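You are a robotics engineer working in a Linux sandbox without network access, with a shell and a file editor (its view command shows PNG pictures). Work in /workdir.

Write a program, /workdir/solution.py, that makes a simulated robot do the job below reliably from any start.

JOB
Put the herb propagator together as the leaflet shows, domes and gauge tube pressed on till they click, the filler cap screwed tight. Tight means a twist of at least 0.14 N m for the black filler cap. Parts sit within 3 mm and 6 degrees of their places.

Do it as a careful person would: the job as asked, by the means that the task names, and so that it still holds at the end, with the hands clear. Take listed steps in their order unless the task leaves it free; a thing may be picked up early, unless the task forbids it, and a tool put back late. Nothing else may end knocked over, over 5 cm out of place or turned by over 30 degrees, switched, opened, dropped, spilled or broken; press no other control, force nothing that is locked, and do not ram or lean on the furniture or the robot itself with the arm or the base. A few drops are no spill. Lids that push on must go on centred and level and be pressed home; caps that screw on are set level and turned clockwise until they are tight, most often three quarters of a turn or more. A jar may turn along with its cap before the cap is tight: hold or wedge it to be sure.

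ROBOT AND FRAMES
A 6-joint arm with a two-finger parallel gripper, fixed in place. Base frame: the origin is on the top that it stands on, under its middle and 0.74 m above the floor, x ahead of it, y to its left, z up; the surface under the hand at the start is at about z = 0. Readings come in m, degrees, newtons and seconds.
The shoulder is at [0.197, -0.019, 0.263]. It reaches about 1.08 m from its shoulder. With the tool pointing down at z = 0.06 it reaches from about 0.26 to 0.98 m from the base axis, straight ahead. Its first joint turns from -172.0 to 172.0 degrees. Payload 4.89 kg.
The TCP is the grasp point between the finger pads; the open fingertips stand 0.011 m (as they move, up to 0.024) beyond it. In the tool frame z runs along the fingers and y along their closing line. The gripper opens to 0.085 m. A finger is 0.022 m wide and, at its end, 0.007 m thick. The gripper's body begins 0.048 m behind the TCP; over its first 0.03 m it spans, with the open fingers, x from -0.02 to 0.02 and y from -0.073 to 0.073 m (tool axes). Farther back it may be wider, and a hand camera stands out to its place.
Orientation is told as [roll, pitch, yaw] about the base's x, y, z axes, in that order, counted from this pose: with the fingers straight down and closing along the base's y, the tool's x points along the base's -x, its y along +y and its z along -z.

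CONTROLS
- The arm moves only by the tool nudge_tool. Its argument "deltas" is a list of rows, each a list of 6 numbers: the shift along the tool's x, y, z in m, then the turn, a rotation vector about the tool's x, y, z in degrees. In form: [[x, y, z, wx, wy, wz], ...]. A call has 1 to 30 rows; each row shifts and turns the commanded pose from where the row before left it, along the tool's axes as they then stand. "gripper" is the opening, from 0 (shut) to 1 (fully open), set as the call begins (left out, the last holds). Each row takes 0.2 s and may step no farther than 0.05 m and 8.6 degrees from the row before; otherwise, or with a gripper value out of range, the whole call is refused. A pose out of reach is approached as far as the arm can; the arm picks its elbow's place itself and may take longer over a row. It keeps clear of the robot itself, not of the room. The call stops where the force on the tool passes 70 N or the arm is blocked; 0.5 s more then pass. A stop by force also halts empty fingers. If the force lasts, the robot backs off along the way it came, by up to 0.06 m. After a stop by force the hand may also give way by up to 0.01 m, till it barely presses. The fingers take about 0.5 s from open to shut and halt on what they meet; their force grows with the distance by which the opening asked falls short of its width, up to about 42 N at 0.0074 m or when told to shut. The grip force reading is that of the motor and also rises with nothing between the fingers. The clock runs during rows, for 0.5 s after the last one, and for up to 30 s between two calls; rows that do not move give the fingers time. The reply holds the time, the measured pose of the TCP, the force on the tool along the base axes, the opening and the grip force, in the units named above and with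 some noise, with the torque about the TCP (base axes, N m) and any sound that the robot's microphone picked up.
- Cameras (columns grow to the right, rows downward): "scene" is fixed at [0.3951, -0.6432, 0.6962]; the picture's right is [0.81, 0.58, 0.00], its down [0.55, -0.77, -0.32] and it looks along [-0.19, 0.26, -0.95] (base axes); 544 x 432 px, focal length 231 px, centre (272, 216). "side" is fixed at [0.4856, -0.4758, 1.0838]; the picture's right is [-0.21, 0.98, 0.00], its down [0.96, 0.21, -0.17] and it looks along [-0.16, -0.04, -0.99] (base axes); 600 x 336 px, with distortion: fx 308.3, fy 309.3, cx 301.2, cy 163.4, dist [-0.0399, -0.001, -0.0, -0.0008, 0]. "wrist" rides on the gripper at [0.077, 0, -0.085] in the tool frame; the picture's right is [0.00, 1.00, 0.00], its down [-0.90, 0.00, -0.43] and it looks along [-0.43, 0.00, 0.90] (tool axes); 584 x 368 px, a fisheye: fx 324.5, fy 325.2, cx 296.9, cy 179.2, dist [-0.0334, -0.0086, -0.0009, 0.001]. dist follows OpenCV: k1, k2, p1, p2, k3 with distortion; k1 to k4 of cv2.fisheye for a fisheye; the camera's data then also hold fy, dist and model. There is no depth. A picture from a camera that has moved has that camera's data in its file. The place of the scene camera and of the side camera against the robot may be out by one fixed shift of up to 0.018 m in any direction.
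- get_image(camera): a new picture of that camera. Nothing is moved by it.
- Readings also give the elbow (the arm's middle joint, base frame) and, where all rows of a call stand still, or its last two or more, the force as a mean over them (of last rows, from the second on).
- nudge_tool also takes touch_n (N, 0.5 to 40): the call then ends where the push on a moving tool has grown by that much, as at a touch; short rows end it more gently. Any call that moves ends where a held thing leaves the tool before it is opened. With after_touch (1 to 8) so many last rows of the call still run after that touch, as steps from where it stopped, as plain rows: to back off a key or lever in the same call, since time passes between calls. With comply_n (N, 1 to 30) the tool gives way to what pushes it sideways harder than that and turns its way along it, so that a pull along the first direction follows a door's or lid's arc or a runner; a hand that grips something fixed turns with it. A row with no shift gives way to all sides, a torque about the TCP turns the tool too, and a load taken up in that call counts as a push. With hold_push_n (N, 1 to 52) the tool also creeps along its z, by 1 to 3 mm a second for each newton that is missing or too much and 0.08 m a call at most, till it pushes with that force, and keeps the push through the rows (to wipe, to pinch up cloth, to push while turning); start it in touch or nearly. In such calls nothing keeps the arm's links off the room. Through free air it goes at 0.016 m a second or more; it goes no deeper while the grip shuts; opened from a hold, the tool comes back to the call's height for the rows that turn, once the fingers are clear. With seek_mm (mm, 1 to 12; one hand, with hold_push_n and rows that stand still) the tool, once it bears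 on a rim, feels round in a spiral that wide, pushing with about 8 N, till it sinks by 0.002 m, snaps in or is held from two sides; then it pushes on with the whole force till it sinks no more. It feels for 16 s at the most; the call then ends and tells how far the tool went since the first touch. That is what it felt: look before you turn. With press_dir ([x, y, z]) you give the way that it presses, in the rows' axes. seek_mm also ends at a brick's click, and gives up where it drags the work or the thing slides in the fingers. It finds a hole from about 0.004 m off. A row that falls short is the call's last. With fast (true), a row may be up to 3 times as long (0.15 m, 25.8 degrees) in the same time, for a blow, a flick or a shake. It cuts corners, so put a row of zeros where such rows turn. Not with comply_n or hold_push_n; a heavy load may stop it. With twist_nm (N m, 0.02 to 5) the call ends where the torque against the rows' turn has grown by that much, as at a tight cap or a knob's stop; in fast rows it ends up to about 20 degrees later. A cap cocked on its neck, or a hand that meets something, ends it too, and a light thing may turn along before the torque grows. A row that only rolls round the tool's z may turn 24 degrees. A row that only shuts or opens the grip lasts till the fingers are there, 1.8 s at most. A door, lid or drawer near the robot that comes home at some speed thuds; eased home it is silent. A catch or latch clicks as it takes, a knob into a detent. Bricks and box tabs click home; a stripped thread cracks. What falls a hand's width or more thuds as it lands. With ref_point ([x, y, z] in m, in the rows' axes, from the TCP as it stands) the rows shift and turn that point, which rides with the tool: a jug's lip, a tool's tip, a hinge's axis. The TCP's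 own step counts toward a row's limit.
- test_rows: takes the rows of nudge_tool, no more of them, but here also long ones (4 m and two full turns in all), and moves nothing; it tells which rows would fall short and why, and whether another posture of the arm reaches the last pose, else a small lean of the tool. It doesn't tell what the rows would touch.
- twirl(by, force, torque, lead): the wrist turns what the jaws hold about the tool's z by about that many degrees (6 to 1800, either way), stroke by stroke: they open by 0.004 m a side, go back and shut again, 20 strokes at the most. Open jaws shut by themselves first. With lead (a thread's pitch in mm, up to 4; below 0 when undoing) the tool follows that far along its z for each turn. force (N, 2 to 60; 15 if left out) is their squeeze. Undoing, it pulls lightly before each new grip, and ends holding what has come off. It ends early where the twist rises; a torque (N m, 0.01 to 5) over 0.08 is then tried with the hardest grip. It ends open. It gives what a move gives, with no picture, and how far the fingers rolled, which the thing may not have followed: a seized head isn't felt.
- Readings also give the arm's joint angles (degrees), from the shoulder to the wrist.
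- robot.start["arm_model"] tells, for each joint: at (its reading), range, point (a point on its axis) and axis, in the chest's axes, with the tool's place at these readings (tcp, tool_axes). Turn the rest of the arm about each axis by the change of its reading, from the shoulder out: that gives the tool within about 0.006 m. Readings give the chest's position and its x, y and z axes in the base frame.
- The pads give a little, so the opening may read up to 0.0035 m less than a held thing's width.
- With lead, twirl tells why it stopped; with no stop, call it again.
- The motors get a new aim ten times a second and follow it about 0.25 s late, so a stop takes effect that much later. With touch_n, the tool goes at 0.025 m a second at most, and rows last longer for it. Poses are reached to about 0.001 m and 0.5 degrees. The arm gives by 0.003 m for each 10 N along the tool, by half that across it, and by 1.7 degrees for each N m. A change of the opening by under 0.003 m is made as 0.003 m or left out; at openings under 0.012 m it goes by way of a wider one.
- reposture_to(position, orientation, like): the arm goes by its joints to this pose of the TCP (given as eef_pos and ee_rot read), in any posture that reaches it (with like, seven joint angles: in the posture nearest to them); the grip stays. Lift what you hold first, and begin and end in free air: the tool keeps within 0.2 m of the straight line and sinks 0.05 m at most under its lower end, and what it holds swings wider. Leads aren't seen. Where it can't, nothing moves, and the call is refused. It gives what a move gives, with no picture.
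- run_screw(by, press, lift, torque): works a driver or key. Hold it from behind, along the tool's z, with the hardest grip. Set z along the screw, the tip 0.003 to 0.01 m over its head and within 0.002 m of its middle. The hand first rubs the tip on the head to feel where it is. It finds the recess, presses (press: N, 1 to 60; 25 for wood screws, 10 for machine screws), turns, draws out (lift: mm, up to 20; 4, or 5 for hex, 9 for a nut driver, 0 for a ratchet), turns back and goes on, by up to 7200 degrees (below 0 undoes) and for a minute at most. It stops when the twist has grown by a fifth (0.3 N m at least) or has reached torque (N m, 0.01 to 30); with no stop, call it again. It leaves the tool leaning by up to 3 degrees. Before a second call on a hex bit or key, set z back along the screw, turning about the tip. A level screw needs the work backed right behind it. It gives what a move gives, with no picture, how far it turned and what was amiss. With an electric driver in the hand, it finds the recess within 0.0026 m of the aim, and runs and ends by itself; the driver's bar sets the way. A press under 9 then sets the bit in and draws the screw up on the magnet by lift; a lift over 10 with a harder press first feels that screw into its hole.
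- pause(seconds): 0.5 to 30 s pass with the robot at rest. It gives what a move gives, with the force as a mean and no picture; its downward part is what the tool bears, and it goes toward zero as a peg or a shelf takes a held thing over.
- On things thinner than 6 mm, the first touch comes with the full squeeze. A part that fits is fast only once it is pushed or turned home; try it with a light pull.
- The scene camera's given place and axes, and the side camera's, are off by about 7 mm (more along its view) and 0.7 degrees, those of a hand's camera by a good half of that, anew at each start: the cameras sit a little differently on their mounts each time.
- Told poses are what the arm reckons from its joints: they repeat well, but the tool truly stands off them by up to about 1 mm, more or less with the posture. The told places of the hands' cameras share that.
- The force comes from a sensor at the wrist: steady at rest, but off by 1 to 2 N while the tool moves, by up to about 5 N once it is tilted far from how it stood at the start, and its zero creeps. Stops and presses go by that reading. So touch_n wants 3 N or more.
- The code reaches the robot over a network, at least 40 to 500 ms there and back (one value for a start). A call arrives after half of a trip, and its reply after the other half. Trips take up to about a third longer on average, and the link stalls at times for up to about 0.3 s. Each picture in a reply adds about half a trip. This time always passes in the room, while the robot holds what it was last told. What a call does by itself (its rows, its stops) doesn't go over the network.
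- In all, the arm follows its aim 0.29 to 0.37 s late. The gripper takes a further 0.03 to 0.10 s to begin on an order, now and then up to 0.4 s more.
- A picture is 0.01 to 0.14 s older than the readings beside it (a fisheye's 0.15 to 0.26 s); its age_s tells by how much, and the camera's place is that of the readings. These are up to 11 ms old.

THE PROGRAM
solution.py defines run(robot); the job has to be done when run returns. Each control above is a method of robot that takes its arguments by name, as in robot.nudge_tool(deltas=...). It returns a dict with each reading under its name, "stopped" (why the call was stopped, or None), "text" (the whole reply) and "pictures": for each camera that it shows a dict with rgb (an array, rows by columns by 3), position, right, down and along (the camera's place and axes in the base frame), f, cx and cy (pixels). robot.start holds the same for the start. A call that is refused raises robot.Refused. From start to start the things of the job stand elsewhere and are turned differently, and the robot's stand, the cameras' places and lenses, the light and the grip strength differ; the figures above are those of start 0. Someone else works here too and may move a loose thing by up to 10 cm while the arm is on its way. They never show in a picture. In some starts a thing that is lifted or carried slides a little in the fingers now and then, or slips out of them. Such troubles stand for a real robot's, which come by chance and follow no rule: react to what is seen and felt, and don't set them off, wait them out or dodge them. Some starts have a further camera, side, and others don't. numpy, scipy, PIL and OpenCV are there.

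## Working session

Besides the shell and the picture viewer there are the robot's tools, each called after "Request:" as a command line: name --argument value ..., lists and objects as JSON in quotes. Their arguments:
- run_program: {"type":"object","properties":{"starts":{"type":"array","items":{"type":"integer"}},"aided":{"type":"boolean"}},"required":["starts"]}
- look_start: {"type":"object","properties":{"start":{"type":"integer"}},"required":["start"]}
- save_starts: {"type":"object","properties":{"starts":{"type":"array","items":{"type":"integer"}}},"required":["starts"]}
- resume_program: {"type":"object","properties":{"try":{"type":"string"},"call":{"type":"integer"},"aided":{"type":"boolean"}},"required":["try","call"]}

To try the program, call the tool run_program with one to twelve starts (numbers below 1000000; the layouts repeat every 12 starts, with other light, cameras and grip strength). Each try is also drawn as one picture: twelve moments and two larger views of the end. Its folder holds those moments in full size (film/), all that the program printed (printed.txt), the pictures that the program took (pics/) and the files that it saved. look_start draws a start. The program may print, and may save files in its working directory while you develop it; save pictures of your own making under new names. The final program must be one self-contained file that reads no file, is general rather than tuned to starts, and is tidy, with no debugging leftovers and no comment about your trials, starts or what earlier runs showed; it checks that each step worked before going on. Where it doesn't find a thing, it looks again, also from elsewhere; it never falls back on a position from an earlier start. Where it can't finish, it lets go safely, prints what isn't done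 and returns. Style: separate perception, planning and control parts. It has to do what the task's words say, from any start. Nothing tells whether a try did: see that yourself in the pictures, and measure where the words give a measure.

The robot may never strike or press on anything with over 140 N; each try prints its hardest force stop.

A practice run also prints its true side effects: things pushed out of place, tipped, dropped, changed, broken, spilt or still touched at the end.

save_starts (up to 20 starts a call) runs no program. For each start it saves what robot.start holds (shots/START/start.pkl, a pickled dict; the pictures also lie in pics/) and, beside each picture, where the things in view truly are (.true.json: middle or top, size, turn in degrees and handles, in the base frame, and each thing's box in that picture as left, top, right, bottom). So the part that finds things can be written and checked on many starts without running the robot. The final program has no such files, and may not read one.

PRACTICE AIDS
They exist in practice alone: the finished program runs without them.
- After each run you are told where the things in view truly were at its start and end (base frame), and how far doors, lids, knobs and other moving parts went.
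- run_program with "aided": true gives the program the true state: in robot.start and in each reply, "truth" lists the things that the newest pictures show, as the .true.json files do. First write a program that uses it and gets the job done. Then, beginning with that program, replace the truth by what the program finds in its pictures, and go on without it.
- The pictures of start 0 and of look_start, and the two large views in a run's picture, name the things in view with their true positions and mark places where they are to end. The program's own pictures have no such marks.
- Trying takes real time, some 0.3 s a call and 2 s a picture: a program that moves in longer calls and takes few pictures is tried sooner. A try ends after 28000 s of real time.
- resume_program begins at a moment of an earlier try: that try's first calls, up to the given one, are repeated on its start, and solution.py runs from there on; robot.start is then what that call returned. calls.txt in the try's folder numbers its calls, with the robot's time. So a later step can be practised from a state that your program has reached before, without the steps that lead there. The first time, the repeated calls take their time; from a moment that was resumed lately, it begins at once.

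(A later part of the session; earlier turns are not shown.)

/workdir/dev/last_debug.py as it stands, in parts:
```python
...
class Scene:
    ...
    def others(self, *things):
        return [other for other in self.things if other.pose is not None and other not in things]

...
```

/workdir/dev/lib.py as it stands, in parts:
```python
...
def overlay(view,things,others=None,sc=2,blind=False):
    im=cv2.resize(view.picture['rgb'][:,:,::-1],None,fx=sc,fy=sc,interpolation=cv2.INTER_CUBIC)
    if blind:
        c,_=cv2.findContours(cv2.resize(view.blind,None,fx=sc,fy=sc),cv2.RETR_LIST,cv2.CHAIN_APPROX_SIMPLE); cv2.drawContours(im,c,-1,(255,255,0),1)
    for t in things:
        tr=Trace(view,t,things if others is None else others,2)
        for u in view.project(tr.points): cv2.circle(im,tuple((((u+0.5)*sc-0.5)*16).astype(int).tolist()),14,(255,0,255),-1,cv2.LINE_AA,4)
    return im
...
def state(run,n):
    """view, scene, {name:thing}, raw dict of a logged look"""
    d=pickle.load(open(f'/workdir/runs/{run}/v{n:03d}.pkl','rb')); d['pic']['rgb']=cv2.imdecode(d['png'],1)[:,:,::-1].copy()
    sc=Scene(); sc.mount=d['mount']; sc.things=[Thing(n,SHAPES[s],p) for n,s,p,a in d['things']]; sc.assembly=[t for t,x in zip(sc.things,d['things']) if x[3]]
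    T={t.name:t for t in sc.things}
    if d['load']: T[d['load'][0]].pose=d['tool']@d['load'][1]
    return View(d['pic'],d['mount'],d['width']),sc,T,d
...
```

```bash
cd /workdir && cat src/4_planning.py src/5_control.py
```

```text
# ======================================================================================================
# Planning
# ======================================================================================================

FIRST_JOINT = np.array([0.06, 0, 0.263])
UPPER_ARM, FOREARM, SIDE_STEP, WRIST_LINK, HAND_LENGTH = 0.425, 0.392, 0.134, 0.1, 0.242
JOINT_RANGE = np.array([(-122, -90, 16, -60, 15, -171), (116, 105, 159, 265, 165, 171)])
FOREARM_RADII = (0.062, 0.064, 0.064, 0.058, 0.05, 0.046, 0.05, 0.06, 0.069, 0.071, 0.064)
LINK_BALLS = [np.array([(0, 0.145, z, 0.078) for z in np.linspace(0, UPPER_ARM, 9)]),
              np.array([(0, 0.007, z, radius) for z, radius in zip(np.linspace(0, FOREARM, 11), FOREARM_RADII)]
                       + [(0, 0.05, 0, 0.062), (0, -0.02, FOREARM, 0.046)]),
              np.array([(0, -0.06, 0, 0.052)] + [(0, 0, z, 0.052) for z in (-0.02, 0.02, 0.06, 0.105)])]
ROW_LENGTH, ROW_ANGLE = 0.045, 8.0
APPROACH = 0.08                     # how far the hand stands back from a part to look at it
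ROOM = 0.012                        # what is kept free round the robot on its way
TRAVEL_HEIGHT = 0.085               # hand and load pass over anything that stands loose on the top


def link_frames(joints):
    """The poses of the upper arm, the forearm, the wrist and the tool."""
    base, shoulder, elbow, pitch, sway, roll = joints
    upper = shift(*FIRST_JOINT) @ turn(z=base) @ turn(y=shoulder)
    fore = upper @ shift(z=UPPER_ARM) @ turn(y=elbow)
    wrist = fore @ shift(y=SIDE_STEP, z=FOREARM) @ turn(y=90 - pitch)
    tool = wrist @ shift(z=WRIST_LINK) @ turn(y=90) @ turn(x=sway - 90) @ turn(z=roll) @ shift(z=HAND_LENGTH)
    return upper, fore, wrist, tool


def solve_joints(tool):
    """The joint angles, with the elbow up, that bring the tool to a pose; None if there are none."""
    wrist = carry(tool, (0, 0, -HAND_LENGTH)) - FIRST_JOINT
    if np.hypot(*wrist[:2]) < SIDE_STEP + 0.02:
        return None
    base = heading(wrist) - np.degrees(np.arcsin(SIDE_STEP / np.hypot(*wrist[:2])))
    across, _, fingers = (turn(z=-base) @ tool)[:3, :3].T
    link = unit(np.array([-fingers[2], 0, fingers[0]]))
    out, _, up = carry(turn(z=-base), wrist) - WRIST_LINK * link
    cosine = (out ** 2 + up ** 2 - UPPER_ARM ** 2 - FOREARM ** 2) / (2 * UPPER_ARM * FOREARM)
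    if abs(cosine) > 1:
        return None
    elbow = np.degrees(np.arccos(cosine))
    shoulder = heading((up, out)) - heading((UPPER_ARM + FOREARM * cosine, FOREARM * np.sqrt(1 - cosine ** 2)))
    pitch = shoulder + elbow + heading(link[::2])
    roll = heading((-across @ link, across @ np.cross(link, fingers)))
    joints = np.array([(base + 180) % 360 - 180, shoulder, elbow, pitch, np.degrees(np.arccos(fingers[1])), roll])
    return joints if (joints >= JOINT_RANGE[0]).all() and (joints <= JOINT_RANGE[1]).all() else None


def placed(pose, balls):
    return np.column_stack([carry(pose, balls[:, :3]), balls[:, 3]])


def least_gap(balls, obstacles):
    return min((thing.distance(balls[:, :3], 0.09) - balls[:, 3]).min() for thing in obstacles)


def gap_between(balls, others):
    return (np.linalg.norm(balls[:, None, :3] - others[:, :3], axis=2) - balls[:, 3:] - others[:, 3]).min()


def robot_gap(tools, opening, obstacles):
    """The least room round the hand and the arm over these poses of the tool; below 0 if one is out of reach."""
    hand, arm, own = [], [], 1.0
    for tool in tools:
        joints = solve_joints(tool)
        if joints is None:
            return -1.0
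        upper, fore, wrist = (placed(frame, balls) for frame, balls in zip(link_frames(joints), LINK_BALLS))
        body = placed(tool, WRIST_BALLS)
        own = min(own, gap_between(body, upper), gap_between(body[3:], fore) - 0.002)
        hand += [placed(tool, hand_balls(round(opening, 3))), body]
        arm += [upper[3:], fore, wrist]
    balls = np.concatenate(hand + arm)
    return min(own, least_gap(balls, obstacles), (balls[:, 2] - balls[:, 3]).min())


@dataclass
class Load:
    """A thing in the fingers."""
    thing: Thing
    in_tool: np.ndarray
    width: float

    @property
    def grip(self):
        return Grip(inverse(self.in_tool), self.width, 0.0)

    def gap(self, tools, obstacles):
        points = np.concatenate([carry(tool @ self.in_tool, self.thing.shape.surface) for tool in tools])
        return least_gap(np.column_stack([points, np.zeros(len(points))]), obstacles)


def straight_line(start, end, length=ROW_LENGTH, angle=ROW_ANGLE):
    """Poses, a row apart, from one pose (left out) to another."""
    step, (distance, swing) = difference(start, end), separation(start, end)
    count = 1 + int(max(distance / length, swing / angle))
    return [start @ displacement(step * index / count) for index in range(1, count + 1)]


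def joint_line(start, end):
    """Poses, a row apart, along which all joints turn evenly; None if an end is out of reach."""
    first, last = solve_joints(start), solve_joints(end)
    if first is None or last is None:
        return None
    poses, share = [start], 0.0
    while share < 1:
        step = 1 - share
        while True:
            pose = link_frames(first + (share + step) * (last - first))[-1]
            excess = max(np.divide(separation(poses[-1], pose), (ROW_LENGTH, ROW_ANGLE)))
            if excess <= 1 and step * abs(last - first).max() < 12:
                break
            step /= max(1.03 * excess, 1.1)
        poses.append(pose)
        share += step + 1e-9
    return poses[1:]


def routes(start, end, opening, obstacles, load=None):
    """Ways between two poses that keep well clear of everything, the lowest first; each is legs of poses."""
    def gap(poses):
        return min(robot_gap(poses, opening, obstacles), load.gap(poses, obstacles) if load else 1.0)

    def raised(pose, height, pull):
        lowest = carry(pose, hand_balls(round(opening, 3))[:, :3])[:, 2].min()
        if load:
            lowest = min(lowest, carry(pose @ load.in_tool, load.thing.shape.corners)[:, 2].min())
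        outward = pose[:2, 3] - FIRST_JOINT[:2]
        return shift(*pull * (0.55 * unit(outward) - outward), max(0.0, height - lowest)) @ pose

    def room_at(pose):
        """The room to keep on the way from a pose that may itself have little."""
        room = gap([pose])
        return min(ROOM, room - 0.3 * abs(room) - 0.0003)

    def climb(pose):
        """Short steps that lead from a tight place up and into the open."""
        steps = [shift(*0.012 * unit(np.array(way))) for way in product((-1, 0, 1), (-1, 0, 1), (0, 1)) if any(way)]
        steps += [shift(*FIRST_JOINT) @ turn(z=angle) @ shift(*-FIRST_JOINT) for angle in (1.5, -1.5)]
        poses, room = [pose], room_at(pose)
        while len(poses) < 25 and gap(straight_line(poses[-1], raised(poses[-1], TRAVEL_HEIGHT, 0), 0.02)) < ROOM:
            rated = [(gap([step @ poses[-1]]), step @ poses[-1]) for step in steps]
            least, best = max(rated, key=lambda option: min(option[0], 2 * ROOM) + 0.3 * option[1][2, 3])
            if least < room:
                break
            poses.append(best)
        return poses

    def way_up(poses, height, pull):
        top = raised(poses[-1], height, pull)
        return gap([top]) >= ROOM and gap(straight_line(poses[-1], top, 0.02)) >= room_at(poses[-1]) and [top]

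    heights = TRAVEL_HEIGHT + np.array([0, 0.025, 0.05, 0.08, 0.12, 0.17, 0.25, 0.33])
    for cramped in (False, True):
        leaving, coming = (climb(pose) if cramped else [pose] for pose in (start, end))
        for height, pull in product(heights, (0, 0.25, 0.6)):
            first = way_up(leaving, height, pull)
            last = first and way_up(coming, height, pull)
            middle = last and joint_line(*first, *last)
            if middle and gap(middle) >= ROOM:
                legs = [leaving[1:], *straight_legs(leaving[-1], *first), middle, *straight_legs(*last, coming[-1]),
                        coming[-2::-1]]
                yield [leg for leg in legs if leg]


def straight_legs(*corners):
    return [straight_line(start, end, 0.03) for start, end in zip(corners, corners[1:]) if not np.allclose(start, end)]


def standing_back(tool):
    return tool @ shift(z=-APPROACH)


@dataclass(eq=False)
class Grip:
    pose: np.ndarray                # of the tool, in the part's frame
    width: float
    cost: float                     # how much less sure it is than the best one
    rough: bool = False             # then the part shifts as the fingers shut, and is only taken elsewhere


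def both_ways(*tilts):
    return sorted({sign * tilt for tilt in tilts for sign in (1, -1)}, key=abs)


def grips(frame, width, depth, tilts, cost=0.0):
    """Grips that close along a frame's y, lean about it and reach a depth past its origin (millimetres)."""
    reach = shift(z=depth * MM - fingertip(width * MM))
    return [Grip(frame @ TOOL_DOWN @ turn(y=tilt) @ reach, width * MM, cost) for tilt in tilts]


def grips_down_to(floor, width, tilts, cost=0.0):
    """Grips on an upright round part that keep the pads' lowest corner at a height and near its axis."""
    def corner(tilt):
        side = 1 if tilt >= 0 else -1
        return shift(side * (PAD - 19 * abs(tilt) / 90) * MM, 0, floor * MM), shift(side * PAD * MM)

    return [Grip(low @ TOOL_DOWN @ turn(y=tilt) @ middle @ shift(z=-fingertip(width * MM)), width * MM, cost)
            for tilt in tilts for low, middle in [corner(tilt)]]


def grips_across(height, width, past, tilts, cost=0.0):
    """Grips on a round part that may be lying: the pads' leading corner goes only so far past its axis."""
    return [grip for tilt, angle in zip(tilts, np.radians(np.abs(tilts)))
            for grip in grips(shift(z=height * MM), width, (past - PAD * abs(np.cos(angle))) / np.sin(angle), [tilt], cost)]


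PAD = 11                            # half a finger's breadth, in millimetres
LEANS, ACROSS = both_ways(0, 10, 20, 30, 45, 60), both_ways(45, 60, 75, 90, 105, 120, 135)
GRIPS = {
    WICK: [grip for x, depth in product((0, 30, -30, 60, -60), (8, 5))
           for grip in grips(shift(x * MM, 0, 18.5 * MM), 34, depth, LEANS[:9], abs(x) / 60 + (8 - depth) / 3)]
    + [replace(grip, rough=True) for x, roll in product((0, 40, -40), (12, -12))
       for grip in grips(shift(x * MM, 0, 18.5 * MM) @ turn(x=roll), 35, 9, LEANS[:3], 2 + abs(x) / 60)],
    FLOAT: grips_down_to(47, 6, LEANS + both_ways(75)) + grips_across(24, 6, 6, ACROSS[:8], 3),
    DECK: [grip for side in (90, -90) for grip in grips(shift(7.5 * MM, 0, 19 * MM) @ turn(z=side), 29, 12, [0])]
    + [replace(grip, pose=shift(RING_PLACES[YELLOW] * MM) @ turn(z=side) @ grip.pose)
       for side in (0, 180, 30, 210, -30, 150) for grip in grips_down_to(8, 55.2, LEANS[:9], 2)],
    TUBE: grips_down_to(34, 24.6, LEANS[:5]) + grips_across(29, 24.6, 8, both_ways(30) + ACROSS)
    + grips_across(27, 24.6, 5, ACROSS, 3) + grips(shift(z=24 * MM) @ turn(x=90), 50, 3, [0], 2),
    CAP: grips_down_to(5, 35.6, LEANS) + grips(shift(z=8 * MM) @ turn(x=90), 16, 6, [0], 3),
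    DOME: grips_down_to(52.5, 14, LEANS + both_ways(75)) + grips_down_to(14, 53, both_ways(45, 60, 70, 78), 4)
    + grips_across(20, 53, 10, ACROSS[:8], 4),
    **{shape: grips_down_to(42.5, 56, LEANS + both_ways(75)) + grips_across(44, 56, 10, ACROSS[2:], 3)
       for shape in POTS.values()},
}
REACHING_ROOM, RELEASE_ROOM = 0.018, 0.007          # how much wider than the part the fingers open


@dataclass
class Site:
    """A pose at which a part is to be taken or left, and what limits the hand there."""
    part: Thing
    pose: np.ndarray
    obstacles: list
    leaving: bool = False           # then the part comes down from above, and the fingers open only a little
    is_seat: bool = False           # then the grip has to be sure, and upright enough to press
    shunned: list = ()              # poses of the tool that have gone wrong

    def gap(self, tool, width):
        """The least room round the robot as it comes and goes."""
        opening = min(width + (RELEASE_ROOM if self.leaving else REACHING_ROOM), FULL_OPENING)
        above = [shift(z=height) @ tool for height in (0, 0.03, 0.07)]
        least = 1.0
        for tools, breadth in (([tool], opening), ([tool @ shift(z=-0.025), standing_back(tool)], opening),
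                               (above if self.leaving else [tool], width)):
            least = least if least < 0 else min(least, robot_gap(tools, breadth, self.obstacles))
        return least

    def candidates(self, grip):
        """The poses (cost, tool) in reach that hold the part in a grip, the cheapest first."""
        rated = []
        for likeness in () if grip.rough and self.is_seat else self.part.shape.likenesses:
            tool = self.pose @ likeness @ grip.pose
            slant = lean(tool @ TOOL_DOWN)
            joints = solve_joints(tool) if slant <= (47 if self.is_seat else 80) else None
            if joints is not None:
                failures = sum((np.array(separation(tool, other)) < (0.015, 25)).all() for other in self.shunned)
                rated.append((grip.cost + (slant / 25) ** 2 + slant / 50 + (joints[5] / 200) ** 2 + 10 * failures, tool))
        return sorted(rated, key=lambda hold: hold[0])

    def hold(self, grip, budget=np.inf):
        """The cheapest (cost, tool) that holds the part in a grip and touches nothing; or None."""
        best = None
        for cost, tool in self.candidates(grip):
            if cost >= budget:
                break
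            gap = self.gap(tool, grip.width)
            cost += 0.006 / np.clip(gap, 1e-6, 0.02) - 0.3
            if gap > 0.001 and cost < budget:
                best, budget = (cost, tool), cost
        return best


def plan_transfer(start, goal):
    """The grip, and the tool's pose at the start, that best take a part from one site to another; or None."""
    def least_cost(site, grip):
        return min((cost for cost, _ in site.candidates(grip)), default=np.inf)

    bounds = [(least_cost(start, grip), least_cost(goal, grip), grip) for grip in GRIPS[start.part.shape]]
    best, budget = None, np.inf
    for first, last, grip in sorted(bounds, key=lambda bound: bound[0] + bound[1]):
        pick = first + last < budget and start.hold(grip, budget - last)
        place = pick and goal.hold(grip, budget - pick[0])
        if place:
            best, budget = (grip, pick[1]), pick[0] + place[0]
    return best


def resting_places(shape, spots):
    """Poses in which a shape can be put down on some free spots of the top."""
    attitudes = [np.eye(4)] + shape.rests
    for attitude, spot in product(attitudes, spots):
        is_round = shape.spin == 0 and lean(attitude) < 1
        for angle in (0,) if is_round else range(0, 360, 45):
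            yield shape.resting(turn(z=angle) @ attitude, *spot)


def plan_stopover(start, goal, spots):
    """A site on the top where a part can be left, and taken again in a grip that suits its goal; or None."""
    firsts, lasts = ([grip for grip in GRIPS[start.part.shape] if site.hold(grip)] for site in (start, goal))
    for budget, pose in product((6, 12), resting_places(start.part.shape, spots) if firsts and lasts else ()):
        stopover = replace(start, pose=pose, leaving=True)
        if any(replace(start, pose=pose).hold(grip, budget) for grip in lasts) and any(map(stopover.hold, firsts)):
            return stopover
    return None


def free_spots(plans, near, radius, obstacles):
    """Places on the bare top, clear of everything by a radius and with room for the arm, the nearest first."""
    grid = np.array(list(product(np.arange(-0.8, 0.8, 0.04), repeat=2)))
    grid = grid[abs(np.linalg.norm(grid, axis=1) - 0.58) < 0.2] + FIRST_JOINT[:2]
    points = np.column_stack([grid, np.full(len(grid), 0.01)])
    points = points[np.min([thing.distance(points, radius) for thing in obstacles], 0) > radius]
    for x, y, _ in sorted(points, key=lambda point: np.linalg.norm(point - near)):
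        hand = shift(x, y, 0.05) @ turn(z=heading((x, y))) @ TOOL_DOWN
        if bareness(plans, (x, y), radius) > 0.95 and robot_gap([hand], 0.05, obstacles) > 2 * ROOM:
            yield x, y


def viewpoints(target, height, start, obstacles):
    """Poses of the tool from which the hand camera looks down on a point from a height, the handiest first."""
    rated, now = [], solve_joints(start)
    for side, slope, roll in product(range(0, 360, 30), (25.5, 5, 40, 55), (0, 45, -45, 90, -90)):
        camera = (shift(*target) @ turn(z=side) @ TOOL_DOWN @ turn(y=-slope) @ turn(z=90 + roll)
                  @ shift(z=-height / np.cos(np.radians(slope))))
        tool = camera @ inverse(CAMERA_IN_TOOL)
        joints = solve_joints(tool)
        if joints is not None:
            way = 0 if now is None else abs(joints - now).max()
            rated.append((lean(tool @ TOOL_DOWN) / 12 + (slope / 35) ** 2 + way / 120 + (joints[5] / 170) ** 2, tool))
    for _, tool in sorted(rated, key=lambda option: option[0]):
        if robot_gap([tool], FULL_OPENING, obstacles) > 0.015:
            if in_sight(np.array([target]), carry(tool, CAMERA_IN_TOOL[:3, 3]), obstacles)[0]:
                yield tool


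def handy(place):
    """The point on the top nearest to a place over which the arm is neither folded nor stretched."""
    outward = place[:2] - FIRST_JOINT[:2]
    return np.r_[FIRST_JOINT[:2] + unit(outward) * np.clip(np.linalg.norm(outward), 0.42, 0.7), 0]


def lookouts(place, height, start):
    """Four poses over a place, or as near it as is handy, that look to all sides."""
    over = shift(*handy(place)) @ shift(z=height)
    ahead = solve_joints(over @ turn(z=heading(place)) @ TOOL_DOWN)
    if ahead is None:
        return []
    poses = [over @ turn(z=ahead[0] - roll) @ TOOL_DOWN for roll in (-135, -45, 45, 135)]
    return sorted([poses, poses[::-1]], key=lambda order: abs(solve_joints(order[0]) - solve_joints(start))[5])[0]


def nearest_likeness(shape, goal, pose):
    """Of all poses in which the shape looks as it does at the goal, the one nearest to a pose."""
    relative = inverse(goal) @ pose
    angle = heading((relative[0, 0] + relative[1, 1], relative[1, 0] - relative[0, 1]))
    if shape.spin:
        angle = round(angle * shape.spin / 360) * 360 / shape.spin
    return goal @ turn(z=angle)


@dataclass
class Step:
    """One step of the leaflet. Heights count from the seat."""
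    part: Thing
    base: Thing                     # what the part goes onto
    seat: tuple                     # its place there, in millimetres
    clear: float                    # at this height it is above all that it might meet
    near: float                     # and at this one just above what guides it
    fastening: str = None

    @property
    def goal(self):
        return self.base.pose @ shift(*np.array(self.seat) * MM)


def leaflet_steps(trough):
    deck = Thing("pot deck", DECK)
    names = {ORANGE: "orange", YELLOW: "yellow", BLUE: "blue"}
    pots = {colour: Thing(f"{name} pot", POTS[colour]) for colour, name in names.items()}
    return [Step(Thing("wick bar", WICK), trough, (0, 0, 5.8), 0.07, 0.01),
            Step(Thing("float", FLOAT), trough, (135, 0, 6), 0.07, 0.01),
            Step(deck, trough, (28.5, 0, 46.3), 0.06, 0.033),
            Step(Thing("gauge tube", TUBE), deck, (COLLAR_PLACE, 0, 5.2), 0.045, 0.017, "click"),
            Step(Thing("filler cap", CAP), trough, (NECK_PLACE, 0, 61.3), 0.045, 0.016, "screw"),
            *(Step(pot, deck, (RING_PLACES[colour], 0, -21.4), 0.065, 0.025) for colour, pot in pots.items()),
            *(Step(Thing(f"dome of the {pot.name}", DOME), pot, (0, 0, 47), 0.045, 0.013, "click")
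              for pot in pots.values())]


# ======================================================================================================
# Control
# ======================================================================================================

TOUCH = 5                           # newtons


class Arm:
    """Moves the hand and keeps the latest readings. The aim is the pose that the arm was last told."""

    def __init__(self, robot):
        self.robot, self.clicks = robot, 0
        self.note(robot.start)
        self.aim = self.pose

    def note(self, reply):
        roll, pitch, yaw = reply["ee_rot"]
        self.pose = shift(*reply["eef_pos"]) @ turn(z=yaw) @ turn(y=pitch) @ turn(x=roll) @ TOOL_DOWN
        self.width, self.reply = reply["width"], reply
        self.clicks += any(sound in str(reply.get("heard")) for sound in ("snap", "click"))

    def picture(self):
        return self.robot.get_image(camera="wrist")["pictures"]["wrist"]

    def rows_through(self, poses):
        return [difference(start, end).tolist() for start, end in zip([self.aim] + poses, poses)]

    def allows(self, poses):
        """Whether the arm's own check finds a way through these poses in reach and clear of the robot."""
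        rows = self.rows_through(poses[::-1 - len(poses) // 30][::-1])
        return "fall short" not in self.robot.test_rows(deltas=rows)["text"]

    def send(self, poses, **options):
        """Runs through poses that lie a row apart. Returns why it ended early, or None."""
        for first in range(0, len(poses), 30):
            batch = poses[first:first + 30]
            self.note(self.robot.nudge_tool(deltas=self.rows_through(batch), **options))
            distance, angle = separation(self.pose, batch[-1])
            self.aim = (batch[-1] if angle < 1 else self.pose).copy()
            if self.reply["stopped"] or distance > 0.0025:
                self.aim[:3, 3] = self.pose[:3, 3]
            if self.reply["stopped"] or distance > 0.015 or angle > 4:
                return self.reply["stopped"] or "it fell short"
        return None

    def follow(self, legs, **options):
        """Goes through free air, with a short rest at the end of each leg."""
        end = legs[-1][-1]
        failure = self.send([pose for leg in legs for pose in leg + leg[-1:]] + [end], **options)
        if not failure and not np.allclose(self.aim, end):
            failure = self.send(straight_line(self.aim, end) + [end] * 2)
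        if failure:
            raise Trouble(f"the arm stopped on its way ({failure})")

    def move(self, pose, **options):
        self.follow([straight_line(self.aim, pose)], **options)

    def withdraw(self, pose):
        """Goes toward a pose as far as the arm can."""
        self.send(straight_line(self.aim, pose, 0.02) + [pose] * 2, touch_n=3 * TOUCH)

    def feel(self, pose):
        """Goes slowly toward a pose; returns whether something was in the way."""
        return bool(self.send(straight_line(self.aim, pose, 0.01) + [pose] * 2, touch_n=TOUCH))

    def set_fingers(self, opening):
        self.send([self.aim] * 3, gripper=min(opening / FULL_OPENING, 1.0))

    def press(self, force, **options):
        """Pushes straight down with a force, whichever way the hand leans."""
        self.send([self.aim] * 12, hold_push_n=force, press_dir=(-self.aim[2, :3]).tolist(), **options)
        self.aim = self.pose

    def twirl(self, angle, torque):
        """Turns what lies between the fingers; returns how far they rolled, and whether the torque was met."""
        self.note(self.robot.twirl(by=angle, force=30, torque=torque, lead=3))
        self.aim = self.pose
        return self.reply.get("fingers rolled", 0.0), "twist" in (self.reply["stopped"] or "")
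```

```bash
cd /workdir && cat dev/debug.py dev/lib.py dev/ctx.sh dev/build.sh; ls runs | tail -20; ls dev
```

```text
# ---- debugging
import pickle, time, traceback
np.set_printoptions(precision=2, suppress=True, linewidth=200)
def fmt(p):
    return 'None' if p is None else '(%.1f %.1f %.1f | h%.1f lean%.1f)' % (*(p[:3, 3] * 1000), heading(p[:3, 0]), min(lean(p), 180 - lean(p)))
def dd(a, b): return difference(a, b) * [1e3, 1e3, 1e3, 1, 1, 1]
LOG = open('log.txt', 'w'); DBG = {'n': 0, 'truth': [], 'calls': 0}; T0 = time.time()
def log(*a): print(*a, file=LOG, flush=True)
_print = print
def print(*a, **k):
    _print(*a, **k)
    if 'file' not in k: _print('!!!', *a, file=LOG, flush=True)
def wrap(owner, name):
    def deco(f):
        old = getattr(owner, name); setattr(owner, name, lambda *a, **k: f(old, *a, **k))
    return deco
KEY = {TROUGH: 'trough', DECK: 'deck', WICK: 'wick', FLOAT: 'float', TUBE: 'tube', CAP: 'cap', DOME: 'dome', POTS[ORANGE]: 'orange', POTS[YELLOW]: 'yellow', POTS[BLUE]: 'blue'}
SHAPES = {**{v: k for k, v in KEY.items()}, 'leaflet': LEAFLET, 'stand': STAND[0].shape, 'pole': STAND[1].shape, 'wall': WALL}
def err(thing):
    c = [t for t in DBG['truth'] if KEY.get(thing.shape, '?') in t['name']]
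    if not c or thing.pose is None: return ''
    t = min(c, key=lambda t: np.linalg.norm(thing.middle - t['centre']))
    return 'err%s tilt%s' % (((thing.middle - t['centre']) * 1000).round(1), t['tilt'])
@wrap(Job, 'look')
def _(old, self):
    r = self.arm.robot.get_image(camera='wrist'); pic = r['pictures']['wrist']; DBG['truth'] = r.get('truth', [])
    DBG['n'] += 1; names = {v: k for k, v in SHAPES.items()}
    d = {'pic': {**pic, 'rgb': None}, 'png': cv2.imencode('.png', pic['rgb'][:, :, ::-1])[1], 'tool': self.arm.pose, 'width': self.arm.width, 'mount': self.scene.mount, 'truth': DBG['truth'],
         'things': [(t.name, names[t.shape], t.pose, t in self.scene.assembly) for t in self.scene.things], 'load': self.load and (self.load.thing.name, self.load.in_tool)}
    pickle.dump(d, open('v%03d.pkl' % DBG['n'], 'wb'))
    log('  look', DBG['n'], fmt(self.arm.pose), 'call', DBG['calls'], 't%.0f' % self.arm.reply['t'], 'real%.0f' % (time.time() - T0)); DBG['calls'] += 1
    if self.load and DBG['truth']:
        th = Thing('', self.load.thing.shape, self.arm.pose @ DBG['grasped']); c = [t for t in DBG['truth'] if KEY[th.shape] in t['name']]
        if c:
            t = min(c, key=lambda t: np.linalg.norm(th.middle - t['centre']))
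            log('    INHAND', self.load.thing.name, 'moved(tool)', ((t['centre'] - th.middle) @ self.arm.pose[:3, :3] * 1000).round(1), 'tilt %d vs %.0f' % (t['tilt'], lean(th.pose)), 'w%.1f' % (1000 * self.arm.width))
    return View(pic, self.scene.mount, self.arm.width)
@wrap(Arm, 'note')
def _(old, self, reply):
    old(self, reply); DBG['calls'] += reply is not self.robot.start
    if reply.get('stopped') or reply.get('heard'): log('    stop:', str(reply.get('stopped'))[:90], '| heard', reply.get('heard'), fmt(self.pose), reply['contact_force'], 'w%.1f' % (1000 * self.width))
@wrap(Scene, 'fit')
def _(old, self, views, things, spread, frame=None, reaches=(14, 6, 3)):
    before = things[0].pose; r = old(self, views, things, spread, frame, reaches)
    f = shift(*carry(before, things[0].shape.middle)) if frame is None else frame
    log('    fit', things[0].name, len(things), '%.2f' % r, dd(f, things[0].pose @ inverse(before) @ f), err(things[0])); return r
@wrap(Scene, 'search')
def _(old, self, views, part, attitudes, reach=np.inf):
    t = time.time(); r = old(self, views, part, attitudes, reach)
    log('    search', part.name, '%.2f' % r[0], fmt(r[1]), err(Thing('', part.shape, r[1])), '%.1fs' % (time.time() - t)); return r
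@wrap(Scene, 'calibrate')
def _(old, self, *a):
    r = old(self, *a); log('  calibrate %.2f' % r, dd(np.eye(4), self.mount), fmt(a[2].pose), err(a[2])); return r
@wrap(Job, 'grasp')
def _(old, self, part, grip, tool):
    log('  grasp', part.name, GRIPS[part.shape].index(grip), fmt(tool), 'gap%.1f' % (1000 * Site(part, part.pose, self.scene.others(part)).gap(tool, grip.width))); old(self, part, grip, tool); log('    width %.1f' % (1000 * self.arm.width)); DBG['grasped'] = self.load.in_tool
@wrap(Job, 'lower')
def _(old, self, goal):
    old(self, goal); log('    bears at %.1f' % (1000 * self.height_over(goal)))
@wrap(Arm, 'press')
def _(old, self, force, **k):
    p = self.pose; old(self, force, **k); log('    press', force, k, ((self.pose - p)[:3, 3] * 1000), self.reply.get('mean force'))
@wrap(Arm, 'twirl')
def _(old, self, *a):
    r = old(self, *a); log('    twirl', r, fmt(self.pose)); return r
@wrap(Job, 'install')
def _(old, self, step):
    log('==', step.part.name, 'call', DBG['calls']); old(self, step)
@wrap(Arm, 'allows')
def _(old, self, poses):
    r = old(self, poses); DBG['calls'] += 1
    if not r: log('    NOT ALLOWED', fmt(poses[-1]))
    return r
import glob,pickle,json,os,time,sys
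for _f in sorted(glob.glob('/workdir/src/[1-6]_*.py')): exec(compile(open(_f).read(),_f,'exec'))
np.set_printoptions(precision=4,suppress=True,linewidth=160)
PAL=np.array([[150,190,220],[255,255,255],[30,30,30],[0,150,0],[255,60,0],[0,255,255],[0,110,255],[0,0,220],[90,90,90]],np.uint8)
def loadpic(f):
    p=json.load(open(f[:-4]+'.json')); p['rgb']=cv2.imread(f)[:,:,::-1].copy(); return p
def overlay(view,things,others=None,sc=2,blind=False):
    im=cv2.resize(view.picture['rgb'][:,:,::-1],None,fx=sc,fy=sc,interpolation=cv2.INTER_CUBIC)
    if blind:
        c,_=cv2.findContours(cv2.resize(view.blind,None,fx=sc,fy=sc),cv2.RETR_LIST,cv2.CHAIN_APPROX_SIMPLE); cv2.drawContours(im,c,-1,(255,255,0),1)
    for t in things:
        tr=Trace(view,t,things if others is None else others,2)
        for u in view.project(tr.points): cv2.circle(im,tuple((((u+0.5)*sc-0.5)*16).astype(int).tolist()),14,(255,0,255),-1,cv2.LINE_AA,4)
    return im
KINDS={'green herb trough':TROUGH,'cream pot deck':DECK,'felt wick bar':WICK,'red float':FLOAT,'clear gauge tube':TUBE,'black filler cap':CAP,'clear dome':DOME,'orange basil pot':POTS[ORANGE],'yellow thyme pot':POTS[YELLOW],'blue mint pot':POTS[BLUE]}
def truth(s):
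    T={(t['name'],tuple(np.round(t['centre'],2))):t for k in range(s%12,40,12) for f in glob.glob(f'/workdir/shots/{k}/pics/*.true.json') for t in json.load(open(f))['things']}
    out=[]
    for t in T.values():
        if not any(o['name']==t['name'] and np.linalg.norm(np.subtract(o['centre'],t['centre']))<0.02 for o in out): out.append(t)
    return out
LEAF={0:(-.065,-.505,92),1:(.52,-.563,-180),2:(-.211,.619,91),3:(-.064,-.47,90),4:(.515,-.437,175),6:(.52,-.564,-180),7:(-.048,-.51,96),8:(-.082,-.678,132),9:(-.064,-.52,90),10:(-.025,-.465,89),11:(-.06,-.471,92)}
def LV(f,mount=np.eye(4)):
    d=pickle.load(open(f,'rb')); return View(d['pic'],mount,d['width'])
def miss(thing,s):
    if thing.pose is None: return None
    if thing.shape is LEAFLET:
        if s%12 not in LEAF: return 0
        return 1000*np.linalg.norm(carry(thing.pose,(-.094,0,0))[:2]-LEAF[s%12][:2])
    return 1000*min(np.linalg.norm(thing.middle[:2]-t['centre'][:2]) for t in truth(s) if KINDS.get(t['name']) is thing.shape)
SHAPES={'trough':TROUGH,'deck':DECK,'wick':WICK,'float':FLOAT,'tube':TUBE,'cap':CAP,'dome':DOME,'orange':POTS[ORANGE],'yellow':POTS[YELLOW],'blue':POTS[BLUE],'leaflet':LEAFLET,'stand':STAND[0].shape,'pole':STAND[1].shape,'wall':WALL}
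def state(run,n):
    """view, scene, {name:thing}, raw dict of a logged look"""
    d=pickle.load(open(f'/workdir/runs/{run}/v{n:03d}.pkl','rb')); d['pic']['rgb']=cv2.imdecode(d['png'],1)[:,:,::-1].copy()
    sc=Scene(); sc.mount=d['mount']; sc.things=[Thing(n,SHAPES[s],p) for n,s,p,a in d['things']]; sc.assembly=[t for t,x in zip(sc.things,d['things']) if x[3]]
    T={t.name:t for t in sc.things}
    if d['load']: T[d['load'][0]].pose=d['tool']@d['load'][1]
    return View(d['pic'],d['mount'],d['width']),sc,T,d
def fmt(p): return 'None' if p is None else '(%.1f %.1f %.1f | h%.1f lean%.1f)' % (*(p[:3, 3] * 1000), heading(p[:3, 0]), min(lean(p), 180 - lean(p)))
def layout(l):
    P=pickle.load(open(f'/workdir/dev/lay{l}.pkl','rb')); sc=Scene(); tr=Thing('trough',TROUGH,P['trough']); steps=leaflet_steps(tr)
    sc.things+=[tr,Thing('leaflet',LEAFLET,P['leaflet']),Thing('wall',WALL,P['leaflet'])]+[s.part for s in steps]
    for s in steps: s.part.pose=P[s.part.name]
    return sc,steps
#!/bin/bash
# ctx.sh run N_before [k-th trouble]: lines before the k-th trouble
f=/workdir/runs/$1/log.txt; n=$(grep -n '^!!!' $f | sed -n "${3:-1}p" | cut -d: -f1)
sed -n "$((n>$2?n-$2:1)),$((n+${4:-0}))p" $f | sed -e 's/stopped in row [0-9]*: the force on the tool changed.*pos |/touch/' -e 's/ 0\.    0\.    0\.  //' -e 's/dome of the/dome/' -e 's/  */ /g' | cut -c1-150
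#!/bin/bash
cd /workdir; cat src/[1-6]_*.py > solution.py
for x in "$@"; do cat dev/$x.py >> solution.py; done
python3 -m py_compile solution.py && rm -rf __pycache__
012_start9
013_start7
014_start8
015_start1
016_start6
017_start1
017_start10
017_start2
017_start9
018_start2
019_start6
020_start6
021_start0
021_start11
021_start2
021_start3
021_start4
021_start5
021_start7
021_start8
V7.pkl
V7b.pkl
a.png
b.png
base.py
build.sh
c.png
cam.py
cls.py
col.py
ctx.sh
debug.py
f1.py
f2.py
f3.py
fake.py
feas.py
fit.py
last_debug.py
lay0.pkl
lay1.pkl
lay10.pkl
lay11.pkl
lay2.pkl
lay3.pkl
lay4.pkl
lay5.pkl
lay6.pkl
lay7.pkl
lay8.pkl
lay9.pkl
leaf.py
lib.py
m_scene.png
m_side.png
m_wrist.png
mech.py
mk.py
mont.py
mt.py
pk.py
plan_view.py
pole.py
probe.py
r.py
shapefit.py
surv.py
t.py
t2.py
t3.py
t4.py
t5.py
tab.py
tri.py
why.py
```

```bash
cd /workdir && grep -n '^!!!\|^==' runs/021_start4/log.txt | cut -c1-150; dev/ctx.sh 021_start4 14 1 12
```

```text
21:== wick bar call 25
48:== float call 45
83:== pot deck call 68
117:== gauge tube call 92
135:!!! gauge tube: it is no longer where it was
144:!!! gauge tube: it is no longer where it was
153:!!! gauge tube: it is no longer where it was
162:!!! gauge tube: it is no longer where it was
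189:== filler cap call 170
230:== orange pot call 203
256:== yellow pot call 223
282:== blue pot call 243
309:== dome of the orange pot call 263
337:== dome of the yellow pot call 285
376:!!! dome of the yellow pot: it does not click
382:!!! dome of the yellow pot: it is not to be made out in the fingers
417:!!! dome of the yellow pot: it does not click
450:== dome of the blue pot call 363
491:!!! The propagator is put together.
 look 30 (198.5 -147.9 50.5 | h-6.8 lean44.9) call 99 t221 real169
 fit gauge tube 1 0.65 [-0.39 0.56 0. 0. -0. 0.16] err[-1.1 -0.9 -0.7] tilt90
 look 31 (173.7 -144.0 26.1 | h-6.8 lean44.9) call 101 t225 real170
 fit gauge tube 1 0.51 [ 0.74 -0.41 0. 0. -0. -0.13] err[-0.4 -1.3 -0.7] tilt90
 width 50.0
 stop: touch heard None (222.1 -361.6 30.4 | h135.6 lean0.1) [-0.9, -1.2, 1.4] w50.0
 bears at -0.3
 look 32 (212.1 -343.7 126.5 | h120.8 lean0.3) call 111 t247 real184
 search gauge tube 0.91 (202.9 -379.3 12.3 | h45.3 lean90.0) err[-0.5 -0.6 0.3] tilt89 1.0s
 grasp gauge tube 7 (235.1 -346.7 29.1 | h45.3 lean45.0) gap4.6
 look 33 (252.1 -328.9 53.9 | h45.7 lean45.1) call 115 t257 real191
 fit gauge tube 1 0.79 [ 0.01 0.46 0. -0. 0. 0.02] err[-0.5 -0.1 0.3] tilt89
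 look 34 (235.1 -346.1 28.9 | h45.7 lean45.1) call 117 t261 real194
 fit gauge tube 1 0.30 [ 0.01 -0.83 0. -0. -0. 0.22] err[-0.5 -0.9 0.3] tilt89
!!! gauge tube: it is no longer where it was
 look 35 (229.2 -344.9 127.3 | h60.5 lean0.1) call 121 t270 real199
 search gauge tube 0.92 (202.4 -379.1 12.3 | h45.2 lean90.0) err[-1. -0.3 0.3] tilt89 0.5s
 fit dome blue pot 1 0.81 [0.13 1.23 0. 0. 0. 0. ] err[-0.6 -0.6 0. ] tilt0
 grasp gauge tube 7 (234.7 -346.5 29.1 | h45.2 lean45.0) gap4.7
 look 36 (251.9 -328.1 53.7 | h46.1 lean44.9) call 125 t279 real204
 fit gauge tube 1 0.71 [ 0.59 0.18 0. -0. -0. -0.03] err[-0.4 -0.2 0.3] tilt89
 look 37 (234.9 -345.9 28.7 | h46.0 lean44.8) call 127 t283 real207
 fit gauge tube 1 0.40 [ 0.44 -1.39 -0.14] err[ 0.1 -1.5 0.3] tilt89
!!! gauge tube: it is no longer where it was
 look 38 (229.2 -345.5 126.9 | h60.6 lean0.1) call 131 t293 real212
 search gauge tube 0.91 (202.8 -379.4 12.3 | h45.6 lean90.0) err[-0.7 -0.6 0.3] tilt89 1.0s
 fit dome blue pot 1 0.81 [ 0.39 -0.3 0. ] err[-0.2 -0.9 0. ] tilt0
```

```bash
cd /workdir && for r in runs/021_* runs/017_*; do echo $r $(grep -E '^==|bears at' $r/log.txt | sed -e 's/== //; s/ call.*//; s/dome of the/d/; s/bears at//; s/ pot//; s/ bar//; s/gauge //; s/filler //' | tr -s ' \n' ' '); done
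```

```text
runs/021_start0 wick 2.2
runs/021_start11 wick -1.6 float 0.3 pot deck 5.8 tube -0.8 0.6 cap -0.2 orange -0.0 yellow 0.4 blue 0.2 d orange 2.1 d yellow 1.1 d blue 1.3
runs/021_start2 wick 2.1 float -0.1 pot deck -0.1 tube 0.4 1.6 cap -0.3 orange 0.1
runs/021_start3 wick 0.5 -1.6 float -0.1 pot deck -0.3 tube -0.1 0.8 cap -0.5 orange 0.2 yellow 0.4 blue 0.5 d orange 1.3 d yellow 1.4 d blue 1.2
runs/021_start4 wick -0.9 float -0.3 pot deck 8.4 tube -0.3 3.7 cap 0.6 orange 0.5 yellow 0.3 blue 0.4 d orange 1.6 d yellow 4.5 0.7 4.2 5.1 d blue 4.5
runs/021_start5 wick -0.7 float 1.4 pot deck -0.2 tube -2.4 0.7 cap 0.5 orange 0.5 yellow 0.3 blue 0.3 d orange 4.2 d yellow 1.5 d blue 1.5
runs/021_start7 wick 0.4 -1.6 float 0.2 pot deck 11.3 tube 5.2 cap 0.1 orange -0.0 yellow 0.4 blue 0.2 d orange 1.2 d yellow 2.9 d blue 2.4
runs/021_start8 wick -0.3 float 0.0 pot deck 7.5 tube 0.1 2.0 cap 0.9 orange 0.5 yellow 0.3 blue 0.3 d orange 2.1 d yellow 3.5 d blue
runs/017_start1 wick -1.6 float 0.1 -0.2 pot deck -0.5 tube -0.6 1.6 cap 0.5 orange 0.2 yellow 0.5 blue 0.1 d orange 2.6 d yellow 1.6 d blue 2.4
runs/017_start10 wick -1.9 float 0.3 pot deck 7.9 tube 2.3 cap 0.6 orange 0.4 yellow 0.0 blue 0.5 d orange 1.7 d yellow 1.9 d blue 1.7
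runs/017_start2 wick
runs/017_start9 wick -1.7 float -0.0 pot deck 7.6 tube 0.6 cap 0.2 orange -0.1 yellow 0.3 blue -0.1 d orange 1.8 d yellow 1.7 d blue 1.2
```

```bash
cd /workdir && dev/ctx.sh 021_start4 22 5 76; cat > dev/ov.py <<'E'
# ov.py run n[:name,...] ... -> dev/a.png montage with overlays
import sys; exec(open('/workdir/dev/lib.py').read())
run=sys.argv[1]; ims=[]
for a in sys.argv[2:]:
    n,_,names=a.partition(':'); v,sc,T,d=state(run,int(n))
    th=[t for t in sc.others() if names and any(k in t.name for k in names.split(','))]
    im=overlay(v,th,sc.others(),sc=2 if len(sys.argv)<5 else 1)
    cv2.putText(im,n,(5,20),0,0.7,(0,0,255),2); ims.append(im)
per=1 if len(ims)<3 else 2
while len(ims)%per: ims.append(0*ims[0])
cv2.imwrite('/workdir/dev/a.png',np.vstack([np.hstack(ims[i:i+per]) for i in range(0,len(ims),per)]))
E
python3 dev/ov.py 021_start4 34:tube
```

```text
 fit dome yellow pot 1 0.71 [-0.15 -0.29 -0.07 0. -0.16 -0. ] err[-0. -0.7 -0.4] tilt0
 fit dome yellow pot 1 0.68 [ 0.19 -0.28 -0.42 0.11 -0.42 -0. ] err[-0.2 -0.7 -0. ] tilt0
 fit dome yellow pot 1 0.66 [ 0.24 -0.51 -0.47 -0.08 -0.45 -0. ] err[-0.2 -0.7 0. ] tilt0
 fit trough 10 0.63 [-0.25 0.01 -0.05] err[-2.3 -1.8 0.1] tilt0
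 look 88 (544.6 -135.8 161.6 | h150.9 lean0.4) call 303 t688 real452
 INHAND dome yellow pot moved(tool) [-1.1 0. 0.5] tilt 0 vs 0 w13.6
 fit dome yellow pot 1 0.66 [ 0.02 -0.26 -0.01 ] err[-1.1 -0.4 0.6] tilt0
 fit dome yellow pot 1 0.62 [ 0.19 -0.22 -0.17 0.14 -0.11 0. ] err[-1.2 -0.5 0.8] tilt0
 fit dome yellow pot 1 0.65 [ 0.12 -0.32 -0.08 0.15 -0.11 0. ] err[-1.2 -0.6 0.7] tilt0
 fit trough 10 0.61 [ 0.1 -0.09 -0.03] err[-2.2 -1.9 0.1] tilt0
 look 89 (545.1 -135.1 161.6 | h150.9 lean0.1) call 305 t691 real454
 INHAND dome yellow pot moved(tool) [-0.1 0.1 0.5] tilt 0 vs 0 w13.6
 fit dome yellow pot 1 0.65 [ 0.14 0.16 0.15 -0. -0. 0. ] err[-0.3 -0.8 0.5] tilt0
 fit dome yellow pot 1 0.67 [ 0.35 0.11 0.18 -0.12 -0.21 0. ] err[-0.3 -0.7 0.4] tilt0
 fit dome yellow pot 1 0.68 [ 0.69 0.16 -0.21 -0.15 -0.41 0. ] err[-0.5 -0.6 0.8] tilt0
 fit trough 10 0.60 [-0.13 0.22 -0.07] err[-2.4 -1.7 0.1] tilt0
 stop: touch heard None (544.6 -134.9 153.5 | h150.9 lean0.1) [-0.8, -0.4, -0.2] w13.6
 bears at 4.5
 press 10 {'seek_mm': 4} [ 0.5 -4.7 -2.8] [0.63, -0.76, 7.93]
 press 20 {} [ 0.8 -0.8 -0.6] [7.53, 4.03, 18.73]
 press 26 {} [ 1.8 -0.3 -1.3] [9.95, 3.66, 24.59]
 press 32 {} [ 0.2 -0.2 -0.3] [10.94, 3.83, 30.75]
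!!! dome yellow pot: it does not click
 look 90 (545.2 -134.9 194.5 | h150.4 lean0.4) call 314 t728 real493
 INHAND dome yellow pot moved(tool) [ 1.4 1. -1.6] tilt 8 vs 0 w13.6
 fit dome yellow pot 1 0.33 [-0.01 0.05 0.01 -0. -0.01 -0. ] err[ 0.5 -2.2 -1.6] tilt8
 fit dome yellow pot 1 0.49 [-0.31 0.55 -4.28 -0.48 4.8 -0. ] err[-2.1 0.3 2.9] tilt8
 fit dome yellow pot 1 0.55 [-1.23 0.23 -3.83 -1.24 5.59 -0.02] err[-1.7 0.4 2.5] tilt8
!!! dome yellow pot: it is not to be made out in the fingers
 stop: touch heard None (540.8 0.9 77.8 | h164.8 lean0.3) [-0.2, -0.4, 1.1] w13.6
 bears at 0.7
 look 91 (524.8 9.5 146.2 | h149.9 lean0.2) call 323 t744 real500
 search dome yellow pot 0.90 (534.2 5.6 0.0 | h-0.0 lean0.0) err[-0.8 -0.4 0. ] tilt0 0.4s
 grasp dome yellow pot 0 (534.2 5.6 77.0 | h165.0 lean0.0) gap26.7
 look 92 (534.2 5.7 111.7 | h165.0 lean0.2) call 327 t751 real503
 fit dome yellow pot 1 0.86 [-0.12 0.11 0. ] err[-0.9 -0.2 0. ] tilt0
 look 93 (534.5 5.7 76.4 | h165.0 lean0.2) call 329 t755 real504
 fit dome yellow pot 1 0.77 [ 0.09 -0.21 0. ] err[-0.8 -0.5 0. ] tilt0
 width 13.6
 look 94 (544.3 -135.8 193.6 | h150.4 lean0.4) call 333 t762 real508
 INHAND dome yellow pot moved(tool) [-0.2 -0.1 0.1] tilt 1 vs 0 w13.6
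 fit dome yellow pot 1 0.65 [-0.06 -0.44 -0.04 0.01 -0.09 -0. ] err[-0.3 -0.3 0.1] tilt1
 fit dome yellow pot 1 0.71 [ 0.69 -0.43 -0.9 0.3 -0.48 -0. ] err[-0.8 -0.2 1. ] tilt1
 fit dome yellow pot 1 0.75 [ 0.96 -0.52 -1.17 0.41 -0.61 -0. ] err[-1. -0.3 1.3] tilt1
 fit trough 10 0.67 [-0.5 0.04 0.08] err[-1.9 -1.6 0.1] tilt0
 look 95 (544.6 -135.8 160.9 | h150.4 lean0.3) call 336 t768 real511
 INHAND dome yellow pot moved(tool) [-0.9 -0.1 -0.6] tilt 0 vs 0 w13.6
 fit dome yellow pot 1 0.67 [-0.15 -0.29 -0.08 0.01 -0.15 -0. ] err[-0.7 -0.3 -0.5] tilt0
 fit dome yellow pot 1 0.67 [ 0.11 -0.25 -0.36 0.31 -0.36 -0. ] err[-0.9 -0.4 -0.2] tilt0
 fit dome yellow pot 1 0.67 [ 0.36 -0.11 -0.66 0.71 -0.44 0. ] err[-1.1 -0.5 0.1] tilt0
 fit trough 10 0.61 [ 0.1 0.1 -0.06] err[-1.8 -1.5 0.1] tilt0
 look 96 (543.6 -135.3 160.9 | h150.4 lean0.3) call 338 t771 real513
 INHAND dome yellow pot moved(tool) [-0.6 0.3 -0.6] tilt 0 vs 0 w13.6
 fit dome yellow pot 1 0.64 [-0.01 -0.06 0.01 0. -0.07 0. ] err[-0.7 -0.9 -0.5] tilt0
 fit dome yellow pot 1 0.60 [ 0.13 0.03 0.17 0.15 -0.51 0. ] err[-0.5 -1. -0.6] tilt0
 fit dome yellow pot 1 0.64 [ 0.19 0.29 -0.1 0.6 -0.26 0.01] err[-0.8 -1. -0.4] tilt0
 fit trough 10 0.65 [ 0.04 -0.09 -0.01] err[-1.7 -1.6 0.1] tilt0
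 stop: touch heard None (544.4 -134.7 152.5 | h150.4 lean0.4) [-0.5, -0.4, 0.3] w13.6
 bears at 4.2
 press 10 {'seek_mm': 4} [-2.5 -3.1 -1.3] [1.56, -0.26, 8.2]
 press 20 {} [ 1. -0.1 -0.6] [7.17, 2.04, 18.68]
 press 26 {} [ 0.9 -0.1 -0.6] [9.05, 3.7, 24.57]
 press 32 {} [ 1.1 -0.1 -0.7] [11.01, 4.6, 30.73]
!!! dome yellow pot: it does not click
 look 97 (544.1 -134.8 193.1 | h150.6 lean0.5) call 347 t808 real546
 INHAND dome yellow pot moved(tool) [ 0.7 0.1 -2.4] tilt 6 vs 1 w13.6
 fit dome yellow pot 1 0.49 [ 0.07 -0.02 0.01 0. 0.07 0. ] err[ 0.5 -1.3 -2.3] tilt6
 fit dome yellow pot 1 0.44 [-1.29 0.28 -2.69 -0.28 3.76 -0. ] err[-0.6 -0.1 0.5] tilt6
 fit dome yellow pot 1 0.55 [-1.11 -0.14 -3.46 -1.04 4.11 -0.01] err[-0.9 0.3 1.3] tilt6
 fit trough 10 0.81 [-0.33 0.76 -0.07] err[-2.1 -0.8 0.1] tilt0
 look 98 (544.9 -134.3 162.2 | h150.6 lean0.0) call 350 t814 real550
 INHAND dome yellow pot moved(tool) [ 1.2 0.7 -2.3] tilt 5 vs 0 w13.6
 fit dome yellow pot 1 0.37 [ 0.06 0.08 0.02 -0. 0.07 0. ] err[ 0.5 -1.9 -2.2] tilt5
 fit dome yellow pot 1 0.57 [-1.23 0.23 -2.44 -0.27 3.2 -0. ] err[-0.3 -1. 0.3] tilt5
 fit dome yellow pot 1 0.48 [ 9.72 0.43 -1.74 -0.92 -6.1 -0.04] err[-3.1 1.4 -0.2] tilt5
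 fit trough 10 0.82 [-0.02 0. -0.06] err[-2.1 -0.8 0.1] tilt0
 look 99 (542.2 -133.8 162.4 | h150.6 lean2.8) call 352 t817 real552
 INHAND dome yellow pot moved(tool) [ 0.2 0.9 -2.1] tilt 3 vs 3 w13.6
 fit dome yellow pot 1 0.53 [ 0.03 -0.02 -0.04 0. 0.13 -0. ] err[-1.4 -0.6 0.5] tilt3
 fit dome yellow pot 1 0.56 [ 0.05 0.09 -0.44 -0.18 0.59 0.01] err[-1.6 -0.2 0.9] tilt3
 fit dome yellow pot 1 0.72 [ 0.21 -0.49 -0.92 -1.36 0.91 0.15] err[-1.8 0.2 1.4] tilt3
 fit trough 10 0.79 [-0.25 0.14 -0.02] err[-2.3 -0.7 0.1] tilt0
 look 100 (543.1 -134.4 162.2 | h150.6 lean3.3) call 354 t820 real554
 INHAND dome yellow pot moved(tool) [ 0.3 0.6 -2.3] tilt 2 vs 3 w13.6
 fit dome yellow pot 1 0.47 [-0. 0.08 0.01 -0. -0. 0. ] err[-1.2 -0.4 0.3] tilt2
 fit dome yellow pot 1 0.54 [ 0.05 0.18 -0.49 -0.21 1.07 0.02] err[-1.8 0.2 0.8] tilt2
 fit dome yellow pot 1 0.62 [-0.45 -0.34 -0.05 -1.17 1.42 0.14] err[-1.5 0.3 0.4] tilt2
 fit trough 10 0.79 [ 0.04 0.13 -0.01] err[-2.3 -0.6 0.1] tilt0
 stop: touch heard None (543.0 -133.2 150.9 | h150.6 lean2.8) [-0.6, -0.5, 1.3] w13.6
 bears at 5.1
 press 10 {'seek_mm': 4} [-0.5 -2.9 -3.5] [-0.55, 0.11, 8.03]
 stop: None | heard snap (543.3 -136.0 146.3 | h151.3 lean3.4) [0.0, -0.3, 20.5] w13.6
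 press 20 {} [ 0.8 0.1 -1.1] [0.52, -0.22, 18.4]
 look 101 (539.2 -133.0 226.0 | h151.3 lean2.9) call 362 t854 real583
 fit trough 10 0.66 [ 0.35 -1.35 0.06] err[-1.9 -1.9 0.1] tilt0
 fit dome yellow pot 1 0.82 [ 1.06 -1.09 0. ] err[-0.3 -0.1 -0.1] tilt0
== dome blue pot call 363
 look 102 (86.6 -273.6 125.4 | h120.3 lean21.0) call 365 t860 real585
 search dome blue pot 0.93 (74.8 -251.2 0.0 | h0.0 lean0.0) err[-0.2 -0.2 0. ] tilt0 0.2s
```

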